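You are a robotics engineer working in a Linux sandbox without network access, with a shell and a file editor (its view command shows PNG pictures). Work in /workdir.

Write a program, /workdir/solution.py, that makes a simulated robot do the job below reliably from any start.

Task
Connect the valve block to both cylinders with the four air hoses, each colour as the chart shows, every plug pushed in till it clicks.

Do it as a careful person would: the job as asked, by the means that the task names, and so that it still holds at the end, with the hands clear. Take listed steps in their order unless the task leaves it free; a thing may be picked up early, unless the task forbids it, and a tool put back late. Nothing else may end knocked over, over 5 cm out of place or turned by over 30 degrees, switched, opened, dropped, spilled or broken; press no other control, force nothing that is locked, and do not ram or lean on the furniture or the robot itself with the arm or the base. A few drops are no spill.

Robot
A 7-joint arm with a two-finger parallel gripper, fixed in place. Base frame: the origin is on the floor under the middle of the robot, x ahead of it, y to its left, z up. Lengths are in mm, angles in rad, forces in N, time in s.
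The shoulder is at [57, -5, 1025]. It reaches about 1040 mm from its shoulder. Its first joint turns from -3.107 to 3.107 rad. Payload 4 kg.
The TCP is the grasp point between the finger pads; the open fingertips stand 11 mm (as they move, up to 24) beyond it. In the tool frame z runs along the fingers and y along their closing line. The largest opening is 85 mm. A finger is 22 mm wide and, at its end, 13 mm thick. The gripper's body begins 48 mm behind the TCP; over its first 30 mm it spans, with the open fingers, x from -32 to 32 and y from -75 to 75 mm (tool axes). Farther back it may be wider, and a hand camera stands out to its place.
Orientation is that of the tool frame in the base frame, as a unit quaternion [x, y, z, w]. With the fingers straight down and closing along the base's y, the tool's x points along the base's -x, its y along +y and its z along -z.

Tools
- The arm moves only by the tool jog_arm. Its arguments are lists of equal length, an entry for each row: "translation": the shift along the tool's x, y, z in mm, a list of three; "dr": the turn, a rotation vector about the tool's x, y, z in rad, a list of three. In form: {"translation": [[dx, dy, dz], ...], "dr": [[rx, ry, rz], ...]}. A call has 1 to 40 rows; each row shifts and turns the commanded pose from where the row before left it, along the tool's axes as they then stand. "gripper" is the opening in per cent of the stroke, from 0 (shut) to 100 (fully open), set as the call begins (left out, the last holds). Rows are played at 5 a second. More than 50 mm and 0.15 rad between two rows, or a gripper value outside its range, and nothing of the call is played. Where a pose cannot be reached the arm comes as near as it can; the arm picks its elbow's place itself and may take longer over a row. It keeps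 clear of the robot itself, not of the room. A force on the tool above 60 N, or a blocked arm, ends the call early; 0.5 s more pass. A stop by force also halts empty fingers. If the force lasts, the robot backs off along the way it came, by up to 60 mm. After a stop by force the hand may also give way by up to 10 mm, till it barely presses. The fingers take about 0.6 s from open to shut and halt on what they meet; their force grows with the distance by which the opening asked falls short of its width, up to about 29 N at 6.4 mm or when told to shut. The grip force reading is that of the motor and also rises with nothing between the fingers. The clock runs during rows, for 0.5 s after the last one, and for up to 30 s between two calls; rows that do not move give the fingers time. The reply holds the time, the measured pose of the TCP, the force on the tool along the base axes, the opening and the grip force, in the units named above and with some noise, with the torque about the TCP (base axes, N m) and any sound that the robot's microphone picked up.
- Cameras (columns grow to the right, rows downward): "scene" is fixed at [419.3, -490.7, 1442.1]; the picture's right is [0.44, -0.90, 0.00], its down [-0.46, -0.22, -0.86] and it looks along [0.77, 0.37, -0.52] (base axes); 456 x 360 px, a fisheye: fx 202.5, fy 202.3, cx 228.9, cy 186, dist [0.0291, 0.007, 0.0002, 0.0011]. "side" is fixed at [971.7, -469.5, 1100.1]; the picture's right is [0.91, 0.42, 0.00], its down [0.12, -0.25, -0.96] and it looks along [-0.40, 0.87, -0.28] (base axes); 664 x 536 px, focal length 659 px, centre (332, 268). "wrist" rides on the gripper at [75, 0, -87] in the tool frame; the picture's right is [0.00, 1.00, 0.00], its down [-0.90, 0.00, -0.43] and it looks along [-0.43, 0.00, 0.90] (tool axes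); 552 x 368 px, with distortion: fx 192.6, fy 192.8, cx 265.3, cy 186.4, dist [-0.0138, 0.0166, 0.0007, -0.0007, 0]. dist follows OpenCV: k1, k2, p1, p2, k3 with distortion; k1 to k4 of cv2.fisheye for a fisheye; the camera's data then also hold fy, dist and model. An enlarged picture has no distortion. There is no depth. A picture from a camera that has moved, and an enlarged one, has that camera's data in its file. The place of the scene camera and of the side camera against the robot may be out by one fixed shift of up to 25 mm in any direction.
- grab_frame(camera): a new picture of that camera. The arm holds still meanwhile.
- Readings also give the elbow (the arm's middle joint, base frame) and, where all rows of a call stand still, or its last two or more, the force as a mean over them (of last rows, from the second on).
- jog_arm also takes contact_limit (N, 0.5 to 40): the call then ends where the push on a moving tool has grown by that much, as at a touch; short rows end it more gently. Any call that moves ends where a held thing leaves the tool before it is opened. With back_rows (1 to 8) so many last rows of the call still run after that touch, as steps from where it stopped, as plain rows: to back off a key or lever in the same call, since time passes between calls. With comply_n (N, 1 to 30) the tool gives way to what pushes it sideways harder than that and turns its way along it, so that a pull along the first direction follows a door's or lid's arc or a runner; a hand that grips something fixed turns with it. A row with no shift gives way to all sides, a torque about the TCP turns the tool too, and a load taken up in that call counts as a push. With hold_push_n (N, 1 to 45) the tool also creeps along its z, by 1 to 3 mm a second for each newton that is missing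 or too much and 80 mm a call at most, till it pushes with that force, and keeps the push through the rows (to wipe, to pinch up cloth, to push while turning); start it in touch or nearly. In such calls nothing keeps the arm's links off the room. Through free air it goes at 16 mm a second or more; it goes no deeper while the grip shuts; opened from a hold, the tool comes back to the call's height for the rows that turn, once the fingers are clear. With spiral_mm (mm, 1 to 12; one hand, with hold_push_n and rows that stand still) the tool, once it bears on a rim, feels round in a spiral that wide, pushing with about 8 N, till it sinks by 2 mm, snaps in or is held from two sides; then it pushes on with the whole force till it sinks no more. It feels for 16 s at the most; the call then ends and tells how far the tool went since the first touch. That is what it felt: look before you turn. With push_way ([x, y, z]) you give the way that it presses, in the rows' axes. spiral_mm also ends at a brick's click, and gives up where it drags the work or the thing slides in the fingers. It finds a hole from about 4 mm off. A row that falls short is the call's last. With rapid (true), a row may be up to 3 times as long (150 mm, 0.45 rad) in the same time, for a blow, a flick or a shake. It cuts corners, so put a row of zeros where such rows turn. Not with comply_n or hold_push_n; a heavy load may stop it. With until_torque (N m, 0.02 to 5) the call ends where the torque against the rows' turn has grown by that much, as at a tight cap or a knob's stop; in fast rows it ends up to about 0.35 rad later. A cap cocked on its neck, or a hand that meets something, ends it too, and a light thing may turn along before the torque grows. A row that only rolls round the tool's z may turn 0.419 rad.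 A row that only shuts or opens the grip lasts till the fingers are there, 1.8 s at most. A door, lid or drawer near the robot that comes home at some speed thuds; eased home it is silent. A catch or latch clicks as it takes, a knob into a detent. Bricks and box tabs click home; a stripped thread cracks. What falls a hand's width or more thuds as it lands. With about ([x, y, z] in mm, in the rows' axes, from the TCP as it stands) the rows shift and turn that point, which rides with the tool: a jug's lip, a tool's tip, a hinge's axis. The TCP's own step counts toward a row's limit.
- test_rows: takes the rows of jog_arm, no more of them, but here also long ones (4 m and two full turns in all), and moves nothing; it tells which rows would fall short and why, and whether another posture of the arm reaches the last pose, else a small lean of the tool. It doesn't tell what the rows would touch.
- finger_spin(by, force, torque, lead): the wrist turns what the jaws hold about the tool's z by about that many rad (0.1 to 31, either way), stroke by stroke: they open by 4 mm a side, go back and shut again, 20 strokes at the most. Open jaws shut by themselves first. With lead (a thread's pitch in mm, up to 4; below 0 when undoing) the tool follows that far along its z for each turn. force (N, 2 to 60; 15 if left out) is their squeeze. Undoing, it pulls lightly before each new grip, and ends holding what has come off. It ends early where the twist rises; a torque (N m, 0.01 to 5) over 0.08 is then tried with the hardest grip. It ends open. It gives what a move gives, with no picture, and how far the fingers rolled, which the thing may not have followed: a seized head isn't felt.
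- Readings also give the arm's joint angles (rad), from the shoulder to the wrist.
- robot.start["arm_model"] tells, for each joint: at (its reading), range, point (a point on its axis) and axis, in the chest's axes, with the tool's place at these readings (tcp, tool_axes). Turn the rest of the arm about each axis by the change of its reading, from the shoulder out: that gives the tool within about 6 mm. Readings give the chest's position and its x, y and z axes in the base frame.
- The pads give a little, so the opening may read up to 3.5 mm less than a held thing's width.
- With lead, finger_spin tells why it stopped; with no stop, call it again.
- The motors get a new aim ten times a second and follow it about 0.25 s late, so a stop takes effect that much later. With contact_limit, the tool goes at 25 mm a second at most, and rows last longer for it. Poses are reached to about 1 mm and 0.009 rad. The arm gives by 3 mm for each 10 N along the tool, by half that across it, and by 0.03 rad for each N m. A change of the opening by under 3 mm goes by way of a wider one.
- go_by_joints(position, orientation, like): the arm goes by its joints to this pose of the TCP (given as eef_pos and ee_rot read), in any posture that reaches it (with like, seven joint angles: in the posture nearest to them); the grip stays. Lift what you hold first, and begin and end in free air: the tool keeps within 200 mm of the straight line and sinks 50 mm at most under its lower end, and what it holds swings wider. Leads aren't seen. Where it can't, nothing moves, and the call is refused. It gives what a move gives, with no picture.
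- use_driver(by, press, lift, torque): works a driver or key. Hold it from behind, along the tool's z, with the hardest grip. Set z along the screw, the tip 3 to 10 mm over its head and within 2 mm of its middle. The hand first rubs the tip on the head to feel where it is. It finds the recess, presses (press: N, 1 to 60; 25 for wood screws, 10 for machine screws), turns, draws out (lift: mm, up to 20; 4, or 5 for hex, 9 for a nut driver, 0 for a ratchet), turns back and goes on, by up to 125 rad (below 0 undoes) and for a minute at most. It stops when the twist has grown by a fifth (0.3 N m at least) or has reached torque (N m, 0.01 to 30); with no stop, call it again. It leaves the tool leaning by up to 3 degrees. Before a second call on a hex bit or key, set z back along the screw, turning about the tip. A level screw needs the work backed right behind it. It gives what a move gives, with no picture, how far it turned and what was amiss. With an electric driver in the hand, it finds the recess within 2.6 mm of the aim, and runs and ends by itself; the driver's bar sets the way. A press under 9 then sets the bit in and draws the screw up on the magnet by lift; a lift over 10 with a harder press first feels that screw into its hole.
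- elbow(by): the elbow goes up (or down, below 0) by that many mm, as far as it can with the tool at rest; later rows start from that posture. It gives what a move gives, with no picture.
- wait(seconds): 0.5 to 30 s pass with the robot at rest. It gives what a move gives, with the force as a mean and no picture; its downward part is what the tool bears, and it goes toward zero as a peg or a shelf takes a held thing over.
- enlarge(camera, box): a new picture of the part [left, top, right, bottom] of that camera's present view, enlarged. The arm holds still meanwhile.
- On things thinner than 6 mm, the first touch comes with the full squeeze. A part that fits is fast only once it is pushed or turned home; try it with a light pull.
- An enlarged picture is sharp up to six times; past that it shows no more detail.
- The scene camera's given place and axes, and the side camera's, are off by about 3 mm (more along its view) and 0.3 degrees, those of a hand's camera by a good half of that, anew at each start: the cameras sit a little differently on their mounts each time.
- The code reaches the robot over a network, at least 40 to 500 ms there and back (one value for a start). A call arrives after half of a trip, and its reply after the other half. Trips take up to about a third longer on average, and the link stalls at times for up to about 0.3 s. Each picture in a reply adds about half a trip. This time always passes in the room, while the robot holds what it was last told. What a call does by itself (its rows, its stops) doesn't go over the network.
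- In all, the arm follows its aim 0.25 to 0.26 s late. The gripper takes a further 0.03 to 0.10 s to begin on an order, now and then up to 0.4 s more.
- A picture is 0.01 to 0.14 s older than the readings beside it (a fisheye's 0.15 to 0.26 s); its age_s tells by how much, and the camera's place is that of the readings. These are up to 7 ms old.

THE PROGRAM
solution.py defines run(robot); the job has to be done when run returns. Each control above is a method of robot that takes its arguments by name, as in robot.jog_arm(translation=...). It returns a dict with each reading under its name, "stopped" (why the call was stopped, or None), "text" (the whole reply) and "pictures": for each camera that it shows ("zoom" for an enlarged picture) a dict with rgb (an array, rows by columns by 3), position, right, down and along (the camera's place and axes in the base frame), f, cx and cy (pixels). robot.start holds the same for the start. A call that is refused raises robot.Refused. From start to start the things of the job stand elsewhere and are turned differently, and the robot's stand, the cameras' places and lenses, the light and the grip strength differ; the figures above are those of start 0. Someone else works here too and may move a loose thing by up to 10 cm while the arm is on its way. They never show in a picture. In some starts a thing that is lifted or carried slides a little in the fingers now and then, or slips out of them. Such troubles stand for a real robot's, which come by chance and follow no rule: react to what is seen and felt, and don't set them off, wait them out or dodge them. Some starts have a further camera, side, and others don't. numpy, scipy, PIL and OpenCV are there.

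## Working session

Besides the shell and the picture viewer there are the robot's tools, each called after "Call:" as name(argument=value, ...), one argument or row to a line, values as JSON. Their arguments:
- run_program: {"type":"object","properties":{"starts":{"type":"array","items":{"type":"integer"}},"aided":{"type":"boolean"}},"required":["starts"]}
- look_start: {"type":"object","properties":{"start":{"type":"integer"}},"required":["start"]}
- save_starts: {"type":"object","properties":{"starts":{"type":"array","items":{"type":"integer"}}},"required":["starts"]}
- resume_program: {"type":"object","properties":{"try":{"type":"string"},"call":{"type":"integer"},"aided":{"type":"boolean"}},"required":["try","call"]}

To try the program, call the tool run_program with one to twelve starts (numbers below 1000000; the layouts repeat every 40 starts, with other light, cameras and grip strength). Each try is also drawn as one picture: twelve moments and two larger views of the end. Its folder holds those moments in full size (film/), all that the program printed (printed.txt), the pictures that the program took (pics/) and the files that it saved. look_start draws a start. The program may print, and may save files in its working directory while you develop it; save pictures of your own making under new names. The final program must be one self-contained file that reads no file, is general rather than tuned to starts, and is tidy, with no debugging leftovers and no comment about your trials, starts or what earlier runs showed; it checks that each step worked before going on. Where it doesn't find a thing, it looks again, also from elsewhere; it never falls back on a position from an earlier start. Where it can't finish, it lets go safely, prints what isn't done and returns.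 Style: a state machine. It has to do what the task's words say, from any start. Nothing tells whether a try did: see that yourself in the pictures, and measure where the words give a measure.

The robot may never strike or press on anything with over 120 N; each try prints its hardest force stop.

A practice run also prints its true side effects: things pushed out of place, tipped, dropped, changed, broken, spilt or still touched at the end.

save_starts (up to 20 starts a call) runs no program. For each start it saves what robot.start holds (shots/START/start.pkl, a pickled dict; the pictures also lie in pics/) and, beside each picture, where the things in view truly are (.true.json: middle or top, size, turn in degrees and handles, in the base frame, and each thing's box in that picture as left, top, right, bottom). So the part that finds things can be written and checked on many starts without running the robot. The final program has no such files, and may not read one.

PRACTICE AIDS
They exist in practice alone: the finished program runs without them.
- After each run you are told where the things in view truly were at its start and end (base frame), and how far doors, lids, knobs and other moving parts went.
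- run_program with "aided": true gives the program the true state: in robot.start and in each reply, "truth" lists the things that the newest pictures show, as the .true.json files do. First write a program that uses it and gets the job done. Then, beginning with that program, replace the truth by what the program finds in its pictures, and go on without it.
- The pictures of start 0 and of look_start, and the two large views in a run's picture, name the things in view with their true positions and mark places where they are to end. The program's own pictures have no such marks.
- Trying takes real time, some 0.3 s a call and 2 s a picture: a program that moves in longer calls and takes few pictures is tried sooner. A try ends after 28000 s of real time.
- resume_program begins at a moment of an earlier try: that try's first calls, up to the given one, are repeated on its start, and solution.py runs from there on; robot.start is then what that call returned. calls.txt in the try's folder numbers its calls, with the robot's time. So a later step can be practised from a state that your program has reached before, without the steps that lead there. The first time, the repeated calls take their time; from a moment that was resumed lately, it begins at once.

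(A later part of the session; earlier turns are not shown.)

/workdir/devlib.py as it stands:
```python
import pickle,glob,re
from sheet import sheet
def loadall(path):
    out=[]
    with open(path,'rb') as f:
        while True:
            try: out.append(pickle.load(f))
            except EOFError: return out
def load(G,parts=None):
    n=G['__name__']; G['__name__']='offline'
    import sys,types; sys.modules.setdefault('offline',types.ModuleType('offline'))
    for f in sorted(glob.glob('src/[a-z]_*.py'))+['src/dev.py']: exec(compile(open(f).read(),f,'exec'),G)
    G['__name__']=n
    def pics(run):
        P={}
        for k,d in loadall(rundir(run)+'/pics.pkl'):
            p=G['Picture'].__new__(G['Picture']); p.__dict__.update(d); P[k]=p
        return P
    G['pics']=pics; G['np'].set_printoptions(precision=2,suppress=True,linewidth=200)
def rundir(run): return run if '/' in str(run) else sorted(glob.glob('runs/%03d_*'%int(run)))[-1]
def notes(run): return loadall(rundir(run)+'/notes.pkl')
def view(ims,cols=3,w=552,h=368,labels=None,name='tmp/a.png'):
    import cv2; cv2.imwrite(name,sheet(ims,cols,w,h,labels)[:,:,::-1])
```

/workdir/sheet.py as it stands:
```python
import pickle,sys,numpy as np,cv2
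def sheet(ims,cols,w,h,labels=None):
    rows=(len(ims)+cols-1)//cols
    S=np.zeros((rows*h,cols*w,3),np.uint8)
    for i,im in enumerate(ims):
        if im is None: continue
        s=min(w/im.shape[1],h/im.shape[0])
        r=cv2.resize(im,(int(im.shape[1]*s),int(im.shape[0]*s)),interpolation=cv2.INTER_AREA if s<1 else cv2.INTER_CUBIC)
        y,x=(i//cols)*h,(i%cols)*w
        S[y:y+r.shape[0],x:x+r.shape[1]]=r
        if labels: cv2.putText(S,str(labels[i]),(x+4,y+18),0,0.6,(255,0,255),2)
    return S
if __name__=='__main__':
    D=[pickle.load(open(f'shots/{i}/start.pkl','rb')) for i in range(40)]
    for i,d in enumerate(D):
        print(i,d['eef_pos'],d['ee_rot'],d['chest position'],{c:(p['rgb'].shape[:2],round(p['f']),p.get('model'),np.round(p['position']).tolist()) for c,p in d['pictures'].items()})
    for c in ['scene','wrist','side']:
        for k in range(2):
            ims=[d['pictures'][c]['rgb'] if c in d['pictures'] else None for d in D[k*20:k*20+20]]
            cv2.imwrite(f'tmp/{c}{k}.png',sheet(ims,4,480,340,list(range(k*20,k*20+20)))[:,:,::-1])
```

```bash
cd /workdir && cat > ls.py <<'E'
import sys,re,glob
# compact story of runs: one line per try; only odd tries unless -a
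al='-a' in sys.argv
for r in [d for a in sys.argv[1:] if a!='-a' for d in sorted(glob.glob('runs/'+a+('*' if '_' not in a else '')))]:
    tries=[];cur=None;t=0
    for l in open(r+'/log.txt'):
        l=l.rstrip()
        if l.startswith('  '):
            t=l.split()[0]
            if cur is not None:
                if 'out of reach' in l: cur.append('!REACH(%s)'%re.search(r'row \d+: (.{0,22})',l).group(1))
                elif 'left the' in l or 'slip' in l or 'lost' in l: cur.append('!LOST')
                elif 'stopped' in l and st not in('PUSH',): cur.append('!stop' if st!='GRASP' else '.touch')
                if 'thud' in l: cur.append('!thud')
            continue
        if l.startswith('== '):
            st=l.split()[1]
            if st=='CHOOSE': cur=['t'+str(t)]; tries.append(cur)
            elif st=='EXAMINE': cur.append(l.split()[2][0]+l.split()[3])
            elif st in('SHIFT','PUT_DOWN','REGRASP') : cur.append('!'+st)
            elif st in('HOIST','CARRY','INSPECT') and cur is not None: cur.append(st[0])
            elif st=='FIND_RAIL' and t!=0: print(r,'REFIND')
        elif l.startswith('fit'): cur.append(re.findall(r'\((.*?)\)',l)[1])
        elif l.startswith('grasp'): x=l.split(); cur.append('g%.0f/%.0f c%s'%(float(x[-4]),float(x[-3]),x[-1])+(' l'+x[-5][1:-1] if x[-5]!='l0.00)' else ''))
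        elif l.startswith('held'): last=l
        elif l.startswith('pull'): cur.append('ok%.1f'%float(l.split()[1]))
        elif l.startswith('MISS'): cur.append('!'+l+' '+last)
        elif l.startswith('shift'): cur.append(l[6:])
        elif l.startswith('seat'): cur.append(l.split()[1]+':'+('%.0f'%(float(l.split()[2].split('[')[1])+18) if 'None' not in l else '!None'))
        elif l.startswith('refused'): print(r,l[:200])
        if l.startswith('== PUT_DOWN'): cur.append(last)
    print('#',r[5:],'t',t,len(tries)-1,'tries')
    for c in tries:
        s=' '.join(c)
        if al or '!' in s or ('ok' not in s and ' I' not in s): print('  ',s)
E
python3 ls.py 014; python3 ls.py -a 014_start4; grep -h '^seat' runs/014*/log.txt | awk '{print $3}' | sed 's/.*\[//' | sort -n | awk '{printf "%.1f ",$1+18}'
```

```text
# 014_start1 t 556 8 tries
# 014_start13 t 627 9 tries
   t108 y0 [-85.1 182.3 8.0] h55 s-0 m0.09 g29/15 c0.00 C !MISS 2.31 [-1.4 -0.0 0.5] False held [-0.8 -0.5 15.9] [-100.0 0.4 -2.8] 0.16 ok14.8
   t414 b3 [-41.4 369.7 7.1] h157 s-0 m0.09 g29/15 c0.00 H !PUT_DOWN held [-2.2 -0.5 15.3] [-97.6 -0.5 -22.0] 0.22 !stop
# 014_start20 t 611 10 tries
   t53 y4 [-33.3 272.6 6.1] h158 s0 m0.11 g29/15 c0.70 !SHIFT P([-53.1 292.3 26.8] -22 l0.00) !stop
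   t316 r2 [-57.0 -195.5 5.9] h-161 s0 m0.11 g27/15 c0.73 !SHIFT P([-97.7 -196.3 23.3] -341 l0.00) !stop
   t534 b7 [-91.8 -206.7 7.2] h-50 s-0 m0.13 g29/15 c0.00 C !MISS 2.37 [-9.7 1.2 5.2] False held [1.3 0.5 16.1] [-100.0 -0.3 0.6] 0.26 ok14.4
# 014_start23 t 736 14 tries
   t224 r2 [-109.5 -8.6 6.9] h-32 s-1 m0.13 g29/15 c2.00 .touch C !REACH(the arm can't take tha)
   t315 !thud g5 [-160.6 -349.8 5.7] h-153 s0 m0.10 g29/15 c0.00 H ok14.2
   t437 b3 [-11.1 418.1 5.9] h168 s0 m0.14 g21/7 c1.60 !SHIFT P([-41.8 405.5 22.7] -192 l0.00) !stop
   t532 b7 [-129.3 -142.0 7.6] h-69 s-1 m0.14 g21/7 c1.60 !SHIFT P([-138.2 -173.1 25.1] -69 l0.00) !stop
   t614 I 0:-3 1:-2 2:-2 3:-2 4:!None 5:-2 6:-2 7:-2
   t634 y4 [-48.7 -10.5 5.5] h3 s-2 m0.12 g29/15 c2.73 C !PUT_DOWN held [-0.9 1.2 19.1] [-97.1 -0.4 -24.0] 0.21 !stop
# 014_start37 t 663 9 tries
   t183 y4 [-23.3 359.7 10.0] h-165 s-1 m0.11 g18/7 c1.67 !SHIFT P([-75.2 372.3 24.0] -165 l0.00)
# 014_start4 t 817 13 tries
   t54 y0 [-75.0 364.9 6.3] h169 s0 m0.11 g19/7 c1.65 .touch !SHIFT P([-107.5 349.5 25.2] -191 l0.00)
   t201 y4 [-72.3 375.7 8.6] h-179 s-1 m0.10 g18/4 c1.75 .touch !SHIFT P([-41.4 395.7 24.8] -180 l0.00)
   t238 y4 [-71.6 398.3 8.0] h179 s-1 m0.11 g29/15 c0.00 H !PUT_DOWN held [-1.8 -1.7 22.7] [-99.2 0.9 -12.2] 0.24
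   t529 y0 [-130.9 192.3 10.5] h58 s-10 m0.10 g21/7 c1.60 .touch !SHIFT P([-113.4 258.8 24.9] -303 l0.00) !stop
   t562 y0 [-130.3 229.7 9.9] h60 s-7 m0.10 g29/15 c0.00 C !MISS 13.26 [-24.7 -5.4 5.1] False held [-0.6 -1.4 17.9] [-100.0 1.0 3.0] 0.18
   t618 I 0:-6 !REGRASP ok15.1
# 014_start4 t 817 13 tries
   t54 y0 [-75.0 364.9 6.3] h169 s0 m0.11 g19/7 c1.65 .touch !SHIFT P([-107.5 349.5 25.2] -191 l0.00)
   t83 b7 [-121.2 469.1 7.6] h160 s-0 m0.13 g29/15 c0.00 H ok14.5
   t145 b3 [-105.9 7.5 7.2] h55 s-0 m0.11 g29/15 c0.00 C ok16.7
   t201 y4 [-72.3 375.7 8.6] h-179 s-1 m0.10 g18/4 c1.75 .touch !SHIFT P([-41.4 395.7 24.8] -180 l0.00)
   t238 y4 [-71.6 398.3 8.0] h179 s-1 m0.11 g29/15 c0.00 H !PUT_DOWN held [-1.8 -1.7 22.7] [-99.2 0.9 -12.2] 0.24
   t291 r2 [-74.3 -280.5 6.5] h-155 s1 m0.10 g29/15 c0.00 H ok16.0
   t370 r1 [-101.7 319.6 7.0] h71 s0 m0.10 g29/15 c0.00 C ok16.0
   t435 y4 [-61.4 -63.1 9.4] h-7 s-9 m0.10 g29/15 c0.00 H ok15.4
   t529 y0 [-130.9 192.3 10.5] h58 s-10 m0.10 g21/7 c1.60 .touch !SHIFT P([-113.4 258.8 24.9] -303 l0.00) !stop
   t562 y0 [-130.3 229.7 9.9] h60 s-7 m0.10 g29/15 c0.00 C !MISS 13.26 [-24.7 -5.4 5.1] False held [-0.6 -1.4 17.9] [-100.0 1.0 3.0] 0.18
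   t618 I 0:-6 !REGRASP ok15.1
   t662 g5 [-25.3 -501.1 5.9] h163 s1 m0.09 g29/15 c0.00 H ok14.8
   t726 g6 [-85.6 -297.5 7.2] h-50 s0 m0.10 g29/15 c0.00 .touch C ok14.0
   t795 I 0:1 1:0 2:-0 3:-0 4:-1 5:-1 6:-2 7:-3
-5.8 -3.3 -3.3 -3.3 -2.8 -2.8 -2.3 -2.3 -2.3 -2.3 -2.3 -2.3 -1.8 -1.8 -1.8 -1.8 -1.8 -1.8 -1.8 -1.8 -1.8 -1.8 -1.8 -1.3 -1.3 -1.3 -1.3 -1.3 -1.3 -1.3 -1.3 -1.3 -0.8 -0.8 -0.8 -0.8 -0.8 -0.8 -0.8 -0.8 -0.8 -0.8 -0.8 -0.3 -0.3 -0.3 -0.3 -0.3 -0.3 -0.3 -0.3 0.2 0.2 0.2 0.2 0.7 18.0 
```

```bash
cd /workdir && python3 ls.py -a 014_start23; grep -n -E "thud|can't take" runs/014_start23/log.txt | cut -c1-420; awk '$1>=612 && /^  /{f=1} f' runs/014_start23/log.txt | grep -E '^pic|^==|^seat|^seen' | cut -c1-200
```

```text
# 014_start23 t 736 14 tries
   t49 y4 [-95.6 361.8 6.1] h171 s0 m0.12 g29/15 c0.00 H ok16.0
   t108 y0 [-90.2 183.6 6.0] h48 s0 m0.12 g29/15 c0.00 C ok16.1
   t158 r1 [-74.6 -211.7 5.2] h151 s1 m0.12 g29/15 c0.00 H ok15.7
   t224 r2 [-109.5 -8.6 6.9] h-32 s-1 m0.13 g29/15 c2.00 .touch C !REACH(the arm can't take tha)
   t266 r2 [-129.3 23.7 6.5] h-53 s0 m0.13 g24/15 c0.10 .touch C ok14.9
   t315 !thud g5 [-160.6 -349.8 5.7] h-153 s0 m0.10 g29/15 c0.00 H ok14.2
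   t384 g6 [-92.6 -190.5 7.7] h-23 s-0 m0.13 g29/15 c0.00 C ok16.4
   t437 b3 [-11.1 418.1 5.9] h168 s0 m0.14 g21/7 c1.60 !SHIFT P([-41.8 405.5 22.7] -192 l0.00) !stop
   t471 b3 [-10.5 399.2 5.8] h174 s0 m0.13 g29/15 c0.00 H ok13.2
   t532 b7 [-129.3 -142.0 7.6] h-69 s-1 m0.14 g21/7 c1.60 !SHIFT P([-138.2 -173.1 25.1] -69 l0.00) !stop
   t568 b7 [-147.4 -139.4 8.1] h-78 s-1 m0.13 g27/15 c0.03 C ok15.4
   t614 I 0:-3 1:-2 2:-2 3:-2 4:!None 5:-2 6:-2 7:-2
   t634 y4 [-48.7 -10.5 5.5] h3 s-2 m0.12 g29/15 c2.73 C !PUT_DOWN held [-0.9 1.2 19.1] [-97.1 -0.4 -24.0] 0.21 !stop
   t669 y4 [-116.4 36.6 5.6] h9 s0 m0.12 g29/15 c0.00 C ok16.2
   t716 I 0:-3 1:-2 2:-2 3:-3 4:-3 5:-1 6:-2 7:-2
224:  264 move P([-73.0 69.0 100.0] -0 l0.00) {'gripper': 18.823529411764707} err[20.8 -20.6 -8.2] F[-0.3 -2.5 -1.3] gap 16.5 q3 -0.6 q7 2.50 out of reach, approached as far as the arm can: row 1 (row 1: the arm can't take that pose from this posture; short by 0.0 mm and 0.07 rad)
270:  320 move P([-40.0 -349.3 280.0] -75 l0.00)  err[-2.0 4.4 -2.0] F[-0.3 0.1 0.3] gap 25.6 q3 -0.4 q7 2.35 heard: thud
== CHOOSE blue 7
== INSPECT blue 7
pic 051_seat
seat 0 yellow([-20.8 218.0 40.5] h0 s0 m0.00)
seat 1 red([-20.3 162.0 40.5] h0 s0 m0.00)
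pic 052_seat
seat 2 red([-20.3 69.0 40.5] h0 s0 m0.00)
seat 3 blue([-20.3 23.0 40.5] h0 s0 m0.00)
seat 4 None
seat 5 green([-19.8 -69.0 40.5] h0 s0 m0.00)
pic 053_seat
seat 6 green([-19.8 -162.0 40.5] h0 s0 m0.00)
seat 7 blue([-20.3 -218.0 40.5] h0 s0 m0.00)
== CHOOSE blue 7
pic 054_over
seen (yellow([-54.7 -13.6 7.5] h-172 s0 m0.41))
== EXAMINE yellow 4
pic 055_plug
pic 056_plug
== GRASP yellow 4
== CARRY yellow 4
== AIM yellow 4
pic 057_held
== PUT_DOWN yellow 4
== LET_GO yellow 4
== CHOOSE yellow 4
pic 058_over
seen (yellow([-120.6 35.8 7.5] h8 s0 m0.20))
== EXAMINE yellow 4
pic 059_plug
== GRASP yellow 4
== CARRY yellow 4
== AIM yellow 4
pic 060_held
pic 061_held
== PUSH yellow 4
== LET_GO yellow 4
== CHOOSE yellow 4
== INSPECT yellow 4
pic 062_seat
seat 0 yellow([-20.8 218.0 40.5] h0 s0 m0.00)
seat 1 red([-20.3 162.0 40.5] h0 s0 m0.00)
pic 063_seat
seat 2 red([-19.8 69.0 40.5] h0 s0 m0.00)
seat 3 blue([-21.3 23.0 40.5] h0 s0 m0.00)
seat 4 yellow([-21.3 -23.0 40.5] h0 s0 m0.00)
seat 5 green([-19.3 -69.0 40.5] h0 s0 m0.00)
pic 064_seat
seat 6 green([-19.8 -162.0 40.5] h0 s0 m0.00)
seat 7 blue([-19.8 -218.0 40.5] h0 s0 m0.00)
== PARK yellow 4
```

```bash
cd /workdir && python3 - <<'E'
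from devlib import *; load(globals())
P=pics('runs/014_start23'); ks=list(P); i=[k for k in ks if 'seat' in k][0]; i=ks.index(i)
sel=ks[i:i+12]; view([P[k].rgb for k in sel],4,450,300,sel)
E
```

```text
(no output)
```

View /workdir/tmp/a.png

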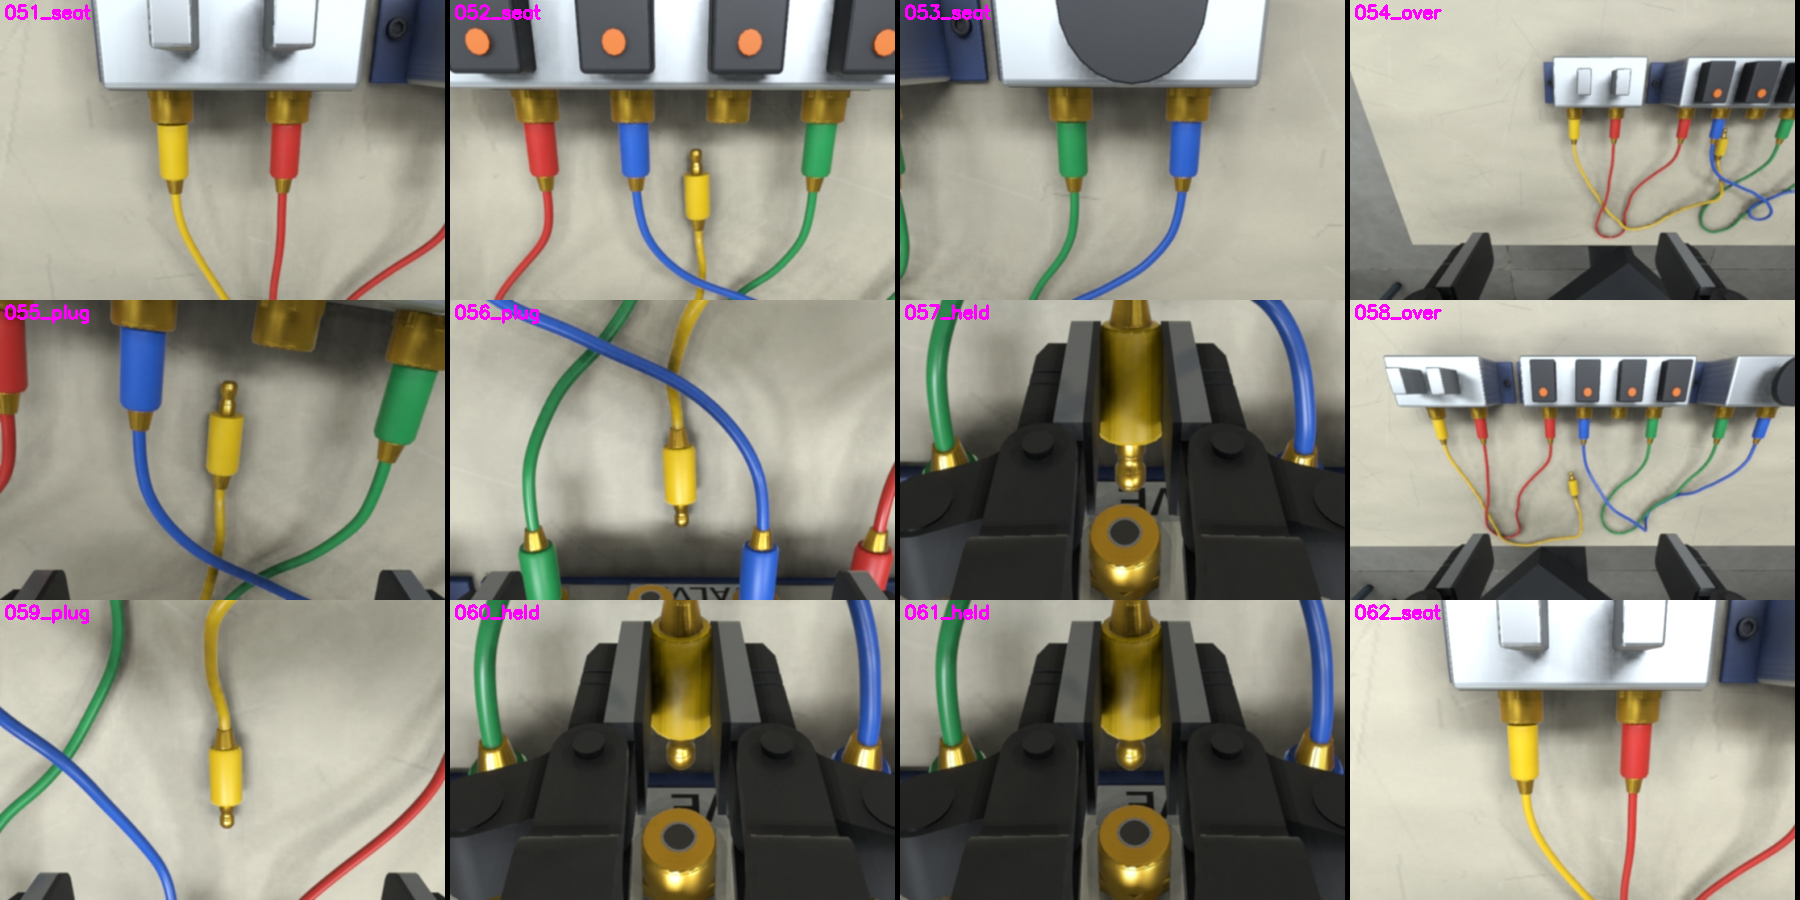

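```bash
cd /workdir && sed -n 200,274p runs/014_start23/log.txt | cut -c1-215 | grep -v '^bore'; python3 - <<'E'
from devlib import *; load(globals())
P=pics('runs/014_start23'); ks=list(P)
sel=[k for k in ks if 22<=int(k[:3])<=33 and 'held' not in k]; view([P[k].rgb for k in sel],3,552,368,sel)
E
```

```text
== CHOOSE red 1
  226 move P([-18.9 161.7 200.0] -0 l0.04)  err[1.0 -2.2 -0.3] F[0.4 0.5 -0.4] gap 26.5 q3 -0.5 q7 2.62 
  229 move P([-40.0 -98.0 280.0] -52 l0.00)  err[-1.3 1.4 -1.8] F[-0.8 0.4 -0.5] gap 26.5 q3 -0.3 q7 2.38 
  236 jump P([-40.0 -98.0 280.0] -180 l0.00)  err[-0.4 0.3 -0.3] F[0.1 -0.2 0.2] gap 26.5 q3 0.0 q7 0.27 
  238 move P([-40.0 -98.0 280.0] -180 l0.00) {'gripper': 100} err[-0.4 0.3 -0.3] F[0.2 -0.1 -0.1] gap 85.2 q3 0.0 q7 0.27 
pic 026_over
seen (red([-111.7 -7.4 7.5] h-37 s0 m0.26) green([-163.6 -349.3 7.5] h-150 s0 m0.22) green([-186.8 -306.3 7.5] h-150 s0 m0.31) blue([4.9 441.9 7.5] h143 s0 m0.17) blue([-10.7 419.9 7.5] h173 s0 m0.24))
== EXAMINE red 2
  244 move P([-103.8 -13.5 105.0] -37 l0.00)  err[-2.7 0.5 -2.0] F[0.1 -0.2 -1.0] gap 85.2 q3 -0.5 q7 2.21 
pic 027_plug
fit red([-108.3 -10.2 7.5] h-30 s0 m0.05) red([-109.5 -8.6 6.9] h-32 s-1 m0.13)
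grasp P([-109.7 -8.5 24.5] -32 l0.00) 29.00 15.00 True 2.00
== GRASP red 2
  245 move P([-109.7 -8.5 105.0] -32 l0.00) {'gripper': np.float64(34.11764705882353)} err[-1.6 -0.2 -1.0] F[0.8 0.8 0.0] gap 28.6 q3 -0.5 q7 2.27 
  246 move P([-109.7 -8.5 74.5] -32 l0.00)  err[-0.7 -0.0 -1.2] F[0.4 0.0 -0.5] gap 28.6 q3 -0.5 q7 2.23 
  247 move P([-109.7 -8.5 46.5] -32 l0.00)  err[0.8 0.6 -0.3] F[0.0 -0.2 -0.9] gap 28.6 q3 -0.4 q7 2.19 
  248 move P([-110.7 -8.3 46.8] -32 l0.00)  err[0.8 0.3 -0.6] F[0.3 -0.1 0.2] gap 28.6 q3 -0.4 q7 2.19 
  250 move P([-110.7 -8.3 31.8] -32 l0.00) {'contact_limit': 4} err[0.8 0.0 -0.6] F[0.4 0.1 -0.4] gap 28.6 q3 -0.4 q7 2.17 
  252 move P([-110.7 -8.3 24.8] -32 l0.00) {'contact_limit': 3} err[0.5 1.1 1.7] F[0.6 -0.1 0.8] gap 28.6 q3 -0.4 q7 2.16 stopped in row 5: the force on the tool changed by as much as was asked; the commanded pose n
  253 move P([-109.5 -7.8 27.0] -33 l0.00)  err[0.0 0.0 -0.2] F[0.6 -0.6 0.6] gap 28.6 q3 -0.4 q7 2.16 
  259 move P([-109.5 -7.8 27.0] -33 l0.00) {'gripper': 0.0} err[0.7 0.2 0.8] F[1.6 -0.6 2.6] gap 16.0 q3 -0.4 q7 2.16 
== CARRY red 2
  262 move P([-73.0 69.0 100.0] -0 l0.00)  err[13.3 -11.8 -5.2] F[9.0 -24.7 -4.4] gap 1.1 q3 -0.7 q7 2.52 
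== LET_GO red 2
  264 move P([-73.0 69.0 100.0] -0 l0.00) {'gripper': 18.823529411764707} err[20.8 -20.6 -8.2] F[-0.3 -2.5 -1.3] gap 16.5 q3 -0.6 q7 2.50 out of reach, approached as far as the arm can: row 1 (row 1: the arm can't t
  266 move P([-72.8 39.7 136.8] -3 l0.05)  err[-19.8 21.8 7.9] F[-0.2 -0.9 0.3] gap 16.0 q3 -0.7 q7 2.52 heard: pop
== CHOOSE red 2
  267 move P([-72.8 39.7 200.0] -3 l0.05)  err[-21.3 18.1 8.1] F[1.1 -0.1 0.2] gap 16.0 q3 -0.8 q7 2.59 
  268 move P([-40.0 69.0 280.0] -32 l0.00)  err[-21.4 19.8 7.5] F[0.5 -0.1 -1.3] gap 16.0 q3 -0.7 q7 2.18 
  276 jump P([-40.0 69.0 280.0] -180 l0.00)  err[-0.4 -0.0 0.2] F[-0.1 -0.1 -0.3] gap 16.0 q3 -0.0 q7 -0.10 
  277 move P([-40.0 69.0 280.0] -180 l0.00) {'gripper': 100} err[-0.3 -0.0 -0.1] F[-0.0 0.3 -0.2] gap 85.2 q3 -0.0 q7 -0.10 
pic 028_over
seen (yellow([-187.6 181.1 7.5] h-7 s0 m0.41) yellow([-268.7 218.5 7.5] h158 s0 m0.45) yellow([-213.8 190.0 7.5] h-30 s0 m0.49) yellow([-237.7 202.0 7.5] h173 s0 m0.62) red([-134.1 22.5 7.5] h-52 s0 m0.28) green([-1
== EXAMINE red 2
  283 move P([-128.0 14.6 105.0] -52 l0.00)  err[-0.3 -0.1 -0.3] F[0.4 -0.1 -1.2] gap 85.2 q3 -0.4 q7 1.95 
pic 029_plug
fit red([-129.2 22.8 7.5] h-52 s0 m0.06) red([-129.3 23.7 6.5] h-53 s0 m0.13)
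grasp P([-127.6 25.4 24.5] -53 l0.00) 24.00 15.00 True 0.10
== GRASP red 2
  285 move P([-127.6 25.4 105.0] -53 l0.00) {'gripper': np.float64(28.235294117647058)} err[-0.3 0.3 0.5] F[-0.4 -0.3 -0.3] gap 24.6 q3 -0.4 q7 1.92 
  286 move P([-127.6 25.4 74.5] -53 l0.00)  err[0.2 -0.7 -0.7] F[0.2 -1.3 -0.7] gap 24.6 q3 -0.4 q7 1.88 
  287 move P([-127.6 25.4 46.5] -53 l0.00)  err[-1.8 -1.2 0.6] F[0.5 0.2 -0.8] gap 24.6 q3 -0.3 q7 1.84 
  288 move P([-125.4 25.0 45.9] -53 l0.00)  err[-0.9 -0.5 0.2] F[-0.1 0.4 -0.0] gap 24.6 q3 -0.3 q7 1.84 
  290 move P([-126.6 25.2 46.3] -53 l0.00)  err[0.1 0.1 0.9] F[0.2 -0.1 0.2] gap 24.6 q3 -0.3 q7 1.84 
  291 move P([-127.7 25.4 45.6] -53 l0.00)  err[-0.1 0.2 0.5] F[0.1 -0.1 -0.3] gap 24.6 q3 -0.3 q7 1.84 
  292 move P([-127.7 25.4 30.6] -53 l0.00) {'contact_limit': 4} err[0.2 -0.6 -0.0] F[-0.5 0.1 -0.4] gap 24.6 q3 -0.3 q7 1.81 
  294 move P([-127.7 25.4 23.6] -53 l0.00) {'contact_limit': 3} err[0.8 -0.2 3.8] F[1.6 0.4 0.4] gap 24.6 q3 -0.3 q7 1.81 stopped in row 4: the force on the tool changed by as much as was asked; the commanded pose n
  295 move P([-127.2 24.7 27.9] -53 l0.00)  err[-1.1 -0.7 -0.3] F[-0.1 -0.2 1.4] gap 24.6 q3 -0.3 q7 1.81 
  296 move P([-127.2 24.7 27.9] -53 l0.00) {'gripper': 0.0} err[-1.0 -0.5 0.1] F[0.1 -0.2 1.4] gap 14.8 q3 -0.3 q7 1.81 
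== CARRY red 2
  300 move P([-73.0 69.0 100.0] 0 l0.00)  err[-1.6 0.9 0.5] F[-0.8 0.2 -1.1] gap 14.8 q3 -0.7 q7 2.56 
== AIM red 2
  302 move P([-57.9 69.0 61.0] 0 l0.01)  err[-1.7 0.5 -1.3] F[-0.5 0.1 -0.2] gap 14.8 q3 -0.6 q7 2.52 
pic 030_held
held [-0.7 1.2 19.6] [-100.0 -0.4 -1.6] 0.23
  304 move P([-36.4 68.1 60.1] 0 l0.02)  err[-1.7 0.9 -1.2] F[0.3 -0.1 0.1] gap 14.8 q3 -0.6 q7 2.55 
  305 move P([-35.9 66.3 61.4] 0 l0.02)  err[-1.5 0.7 -1.3] F[0.0 0.1 0.0] gap 14.8 q3 -0.6 q7 2.56 
== PUSH red 2
  307 move P([-22.9 66.3 61.4] 0 l0.02) {'contact_limit': 10} err[-2.4 0.2 -1.4] F[-3.3 1.5 0.4] gap 14.8 q3 -0.6 q7 2.57 
depth 7.92
  309 move P([-8.9 66.3 61.4] 0 l0.02) {'contact_limit': 20} err[-7.0 -4.7 -1.2] F[-16.1 0.6 5.0] gap 14.8 q3 -0.6 q7 2.59 heard: snap
  311 move P([-21.5 66.3 61.4] 0 l0.02)  err[1.3 3.8 -2.0] F[6.3 1.1 -5.4] gap 14.8 q3 -0.6 q7 2.57 
pull 14.89 14.70 6.34 True
  312 move P([-17.5 66.3 61.4] 0 l0.02)  err[-1.4 1.1 -1.8] F[1.6 -0.1 -2.7] gap 14.8 q3 -0.6 q7 2.58 
== LET_GO red 2
  314 move P([-17.5 66.3 61.4] 0 l0.02) {'gripper': 30.352941176470587} err[-1.3 0.7 -0.7] F[-0.5 0.4 -0.3] gap 25.6 q3 -0.6 q7 2.58 
  315 move P([-17.5 66.3 106.4] 0 l0.02)  err[-0.9 0.4 -0.8] F[-0.2 0.4 0.6] gap 25.6 q3 -0.7 q7 2.62 
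== CHOOSE red 2
  316 move P([-17.5 66.3 200.0] 0 l0.02)  err[-0.4 1.0 -0.4] F[-0.4 -0.0 0.5] gap 25.6 q3 -0.7 q7 2.70 
  320 move P([-40.0 -349.3 280.0] -75 l0.00)  err[-2.0 4.4 -2.0] F[-0.3 0.1 0.3] gap 25.6 q3 -0.4 q7 2.35 heard: thud
  326 jump P([-40.0 -349.3 280.0] -180 l0.00)  err[0.7 -0.1 0.2] F[0.4 0.4 -0.8] gap 25.6 q3 -0.0 q7 0.67 
  328 move P([-40.0 -349.3 280.0] -180 l0.00) {'gripper': 100} err[-0.0 -0.3 0.1] F[-0.0 -0.2 0.0] gap 85.3 q3 -0.0 q7 0.67 
pic 031_over
seen (yellow([-78.4 -15.3 7.5] h-7 s0 m0.10) yellow([-187.6 181.1 7.5] h-7 s0 m0.41) yellow([-268.7 218.5 7.5] h158 s0 m0.45) yellow([-213.8 190.0 7.5] h-30 s0 m0.49) yellow([-237.7 202.0 7.5] h173 s0 m0.62) green([
```

View /workdir/tmp/a.png

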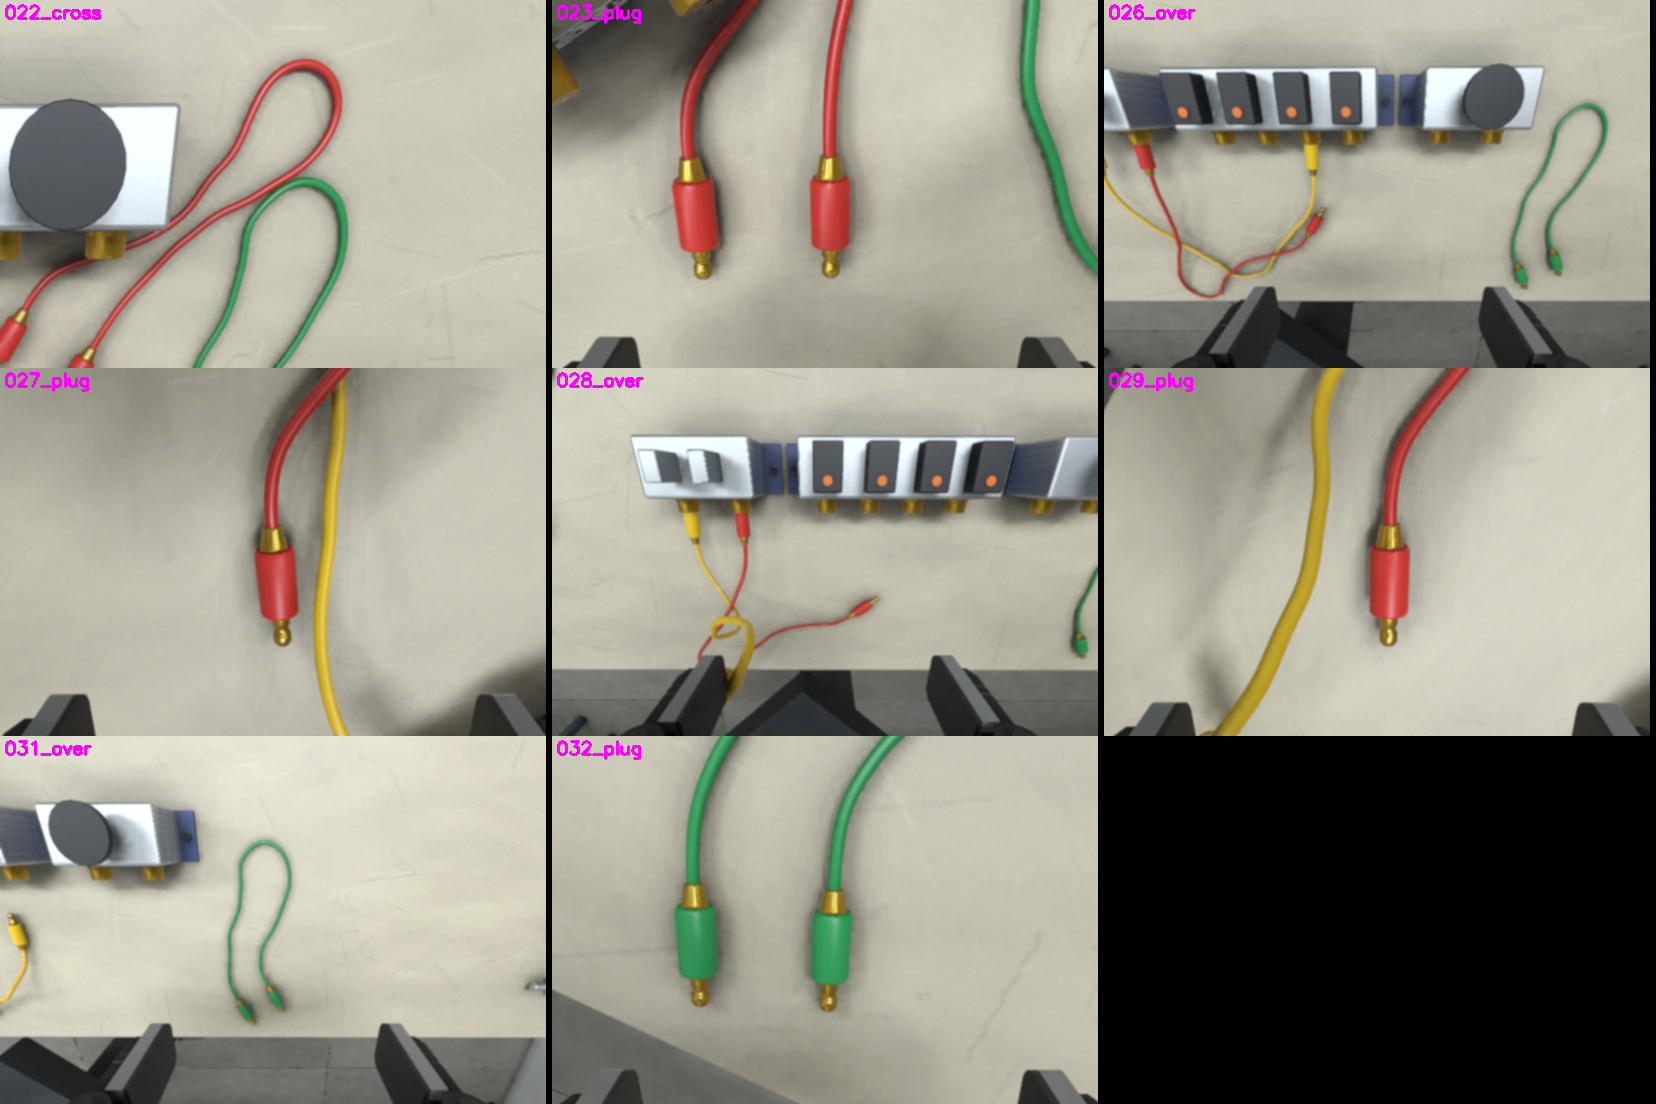

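```bash
cd /workdir && cat > land.py <<'E'
import sys,re,glob,numpy as np
W=[218,162,69,23,-23,-69,-162,-218]
rows=[]
for r in [d for a in sys.argv[1:] for d in sorted(glob.glob('runs/'+a+'*'))]:
    L=open(r+'/log.txt').read().split('\n'); 
    for i,l in enumerate(L):
        if l.startswith('== HOIST'):
            col,port=l.split()[2:]; port=int(port)
            mv=[x for x in L[i+1:i+8]]; mv=mv[:next((k for k,x in enumerate(mv) if x.startswith('==')),9)]
            hi=[x for x in mv if ' 485.0]' in x]
            if len(hi)<2: continue
            P=lambda x:[float(v) for v in re.search(r'P\(\[(.*?)\] (\S+)',x).group(1).split()]+[float(re.search(r'P\(\[(.*?)\] (\S+)',x).group(2))]
            o=P(hi[-1]); h0=P(hi[0])[3]
            nxt=next((x for x in L[i+1:] if x.startswith(('fit','== PUT','MISS'))),'')
            if not nxt.startswith('fit '+col): continue
            m=re.findall(r'\(\[(.*?)\] h(\S+)',nxt)[1]; u,w,_=map(float,m[0].split()); hd=float(m[1])
            s=np.sign(o[1]-W[port]); way=[x for x in L[max(0,i-60):i] if x.startswith('way (') and ' %s %s('%(col,col) in x and x.split(')')[1].strip()==str(port)]
            best=min(way,key=lambda x:float(x.split()[1][1:])) if way else '? 0'
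            rows.append((abs(o[1]-W[port]),'%s %s%d side %+d plan %3.0f u%4.0f hd %4.0f turn %4.0f bend %s-> dw %4.0f u %4.0f hd %4.0f'%(r[5:].replace('start',''),col[0],port,s,abs(o[1]-W[port]),o[0],((o[3]+180)%360-180)*s,(o[3]-h0)*s,best.split()[-1],(w-W[port])*s,u,hd*s)))
for _,x in sorted(rows): print(x)
E
python3 land.py 014
```

```text
014_20 r2 side +1 plan 260 u   0 hd    0 turn  158 bend 1.00-> dw  261 u  -87 hd  126
014_13 r1 side -1 plan 284 u -24 hd   20 turn -139 bend 1.00-> dw  102 u -112 hd   21
014_23 r1 side -1 plan 312 u -58 hd   41 turn -168 bend 1.00-> dw  171 u -110 hd   32
014_13 y4 side +1 plan 320 u -20 hd    0 turn  184 bend 1.00-> dw  205 u  -85 hd   55
014_1 g5 side -1 plan 325 u -71 hd   53 turn -130 bend 1.00-> dw  226 u  -95 hd   52
014_1 y4 side +1 plan 340 u -20 hd    0 turn  167 bend 1.00-> dw  225 u -128 hd   99
014_20 y4 side +1 plan 340 u -20 hd    0 turn  203 bend 1.00-> dw   77 u  -88 hd   14
014_20 g5 side -1 plan 380 u -20 hd   -0 turn  194 bend 1.00-> dw  170 u -127 hd   38
014_23 b3 side -1 plan 380 u -20 hd   -0 turn  174 bend 1.00-> dw  165 u -129 hd   69
014_23 g5 side -1 plan 380 u -20 hd   -0 turn  207 bend 1.00-> dw  122 u  -93 hd   23
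014_37 g5 side -1 plan 380 u -40 hd   -0 turn  185 bend 1.00-> dw  240 u -106 hd   57
014_37 r2 side +1 plan 380 u -20 hd    0 turn  169 bend 1.00-> dw  222 u  -92 hd   52
014_4 g5 side -1 plan 380 u -40 hd   -0 turn  163 bend 1.00-> dw  228 u  -86 hd   50
014_4 r2 side +1 plan 380 u -20 hd    0 turn  155 bend 1.00-> dw  251 u -102 hd   71
014_1 r1 side -1 plan 432 u -38 hd   40 turn -154 bend 1.00-> dw  230 u -112 hd   57
014_4 b7 side +1 plan 439 u -44 hd   47 turn -113 bend 1.00-> dw  226 u -106 hd   55
014_37 b7 side +1 plan 439 u -44 hd   47 turn  -99 bend 1.00-> dw  235 u -130 hd   61
014_13 b3 side -1 plan 442 u -47 hd   50 turn   41 bend 1.00-> dw  229 u -136 hd   64
014_1 b3 side -1 plan 448 u -74 hd   56 turn -158 bend 1.00-> dw  250 u  -96 hd   55
014_13 g5 side -1 plan 451 u -78 hd   59 turn -145 bend 1.00-> dw  238 u -101 hd   56
014_23 y4 side +1 plan 453 u -61 hd   62 turn -109 bend 1.00-> dw  207 u  -90 hd   48
014_4 y4 side +1 plan 455 u -66 hd   65 turn -269 bend 1.00-> dw  215 u -131 hd   58
014_37 y4 side +1 plan 456 u -66 hd   65 turn -126 bend 1.00-> dw  123 u -109 hd   76
014_20 b3 side -1 plan 459 u -74 hd   72 turn  -98 bend 1.00-> dw  230 u  -92 hd   50
```

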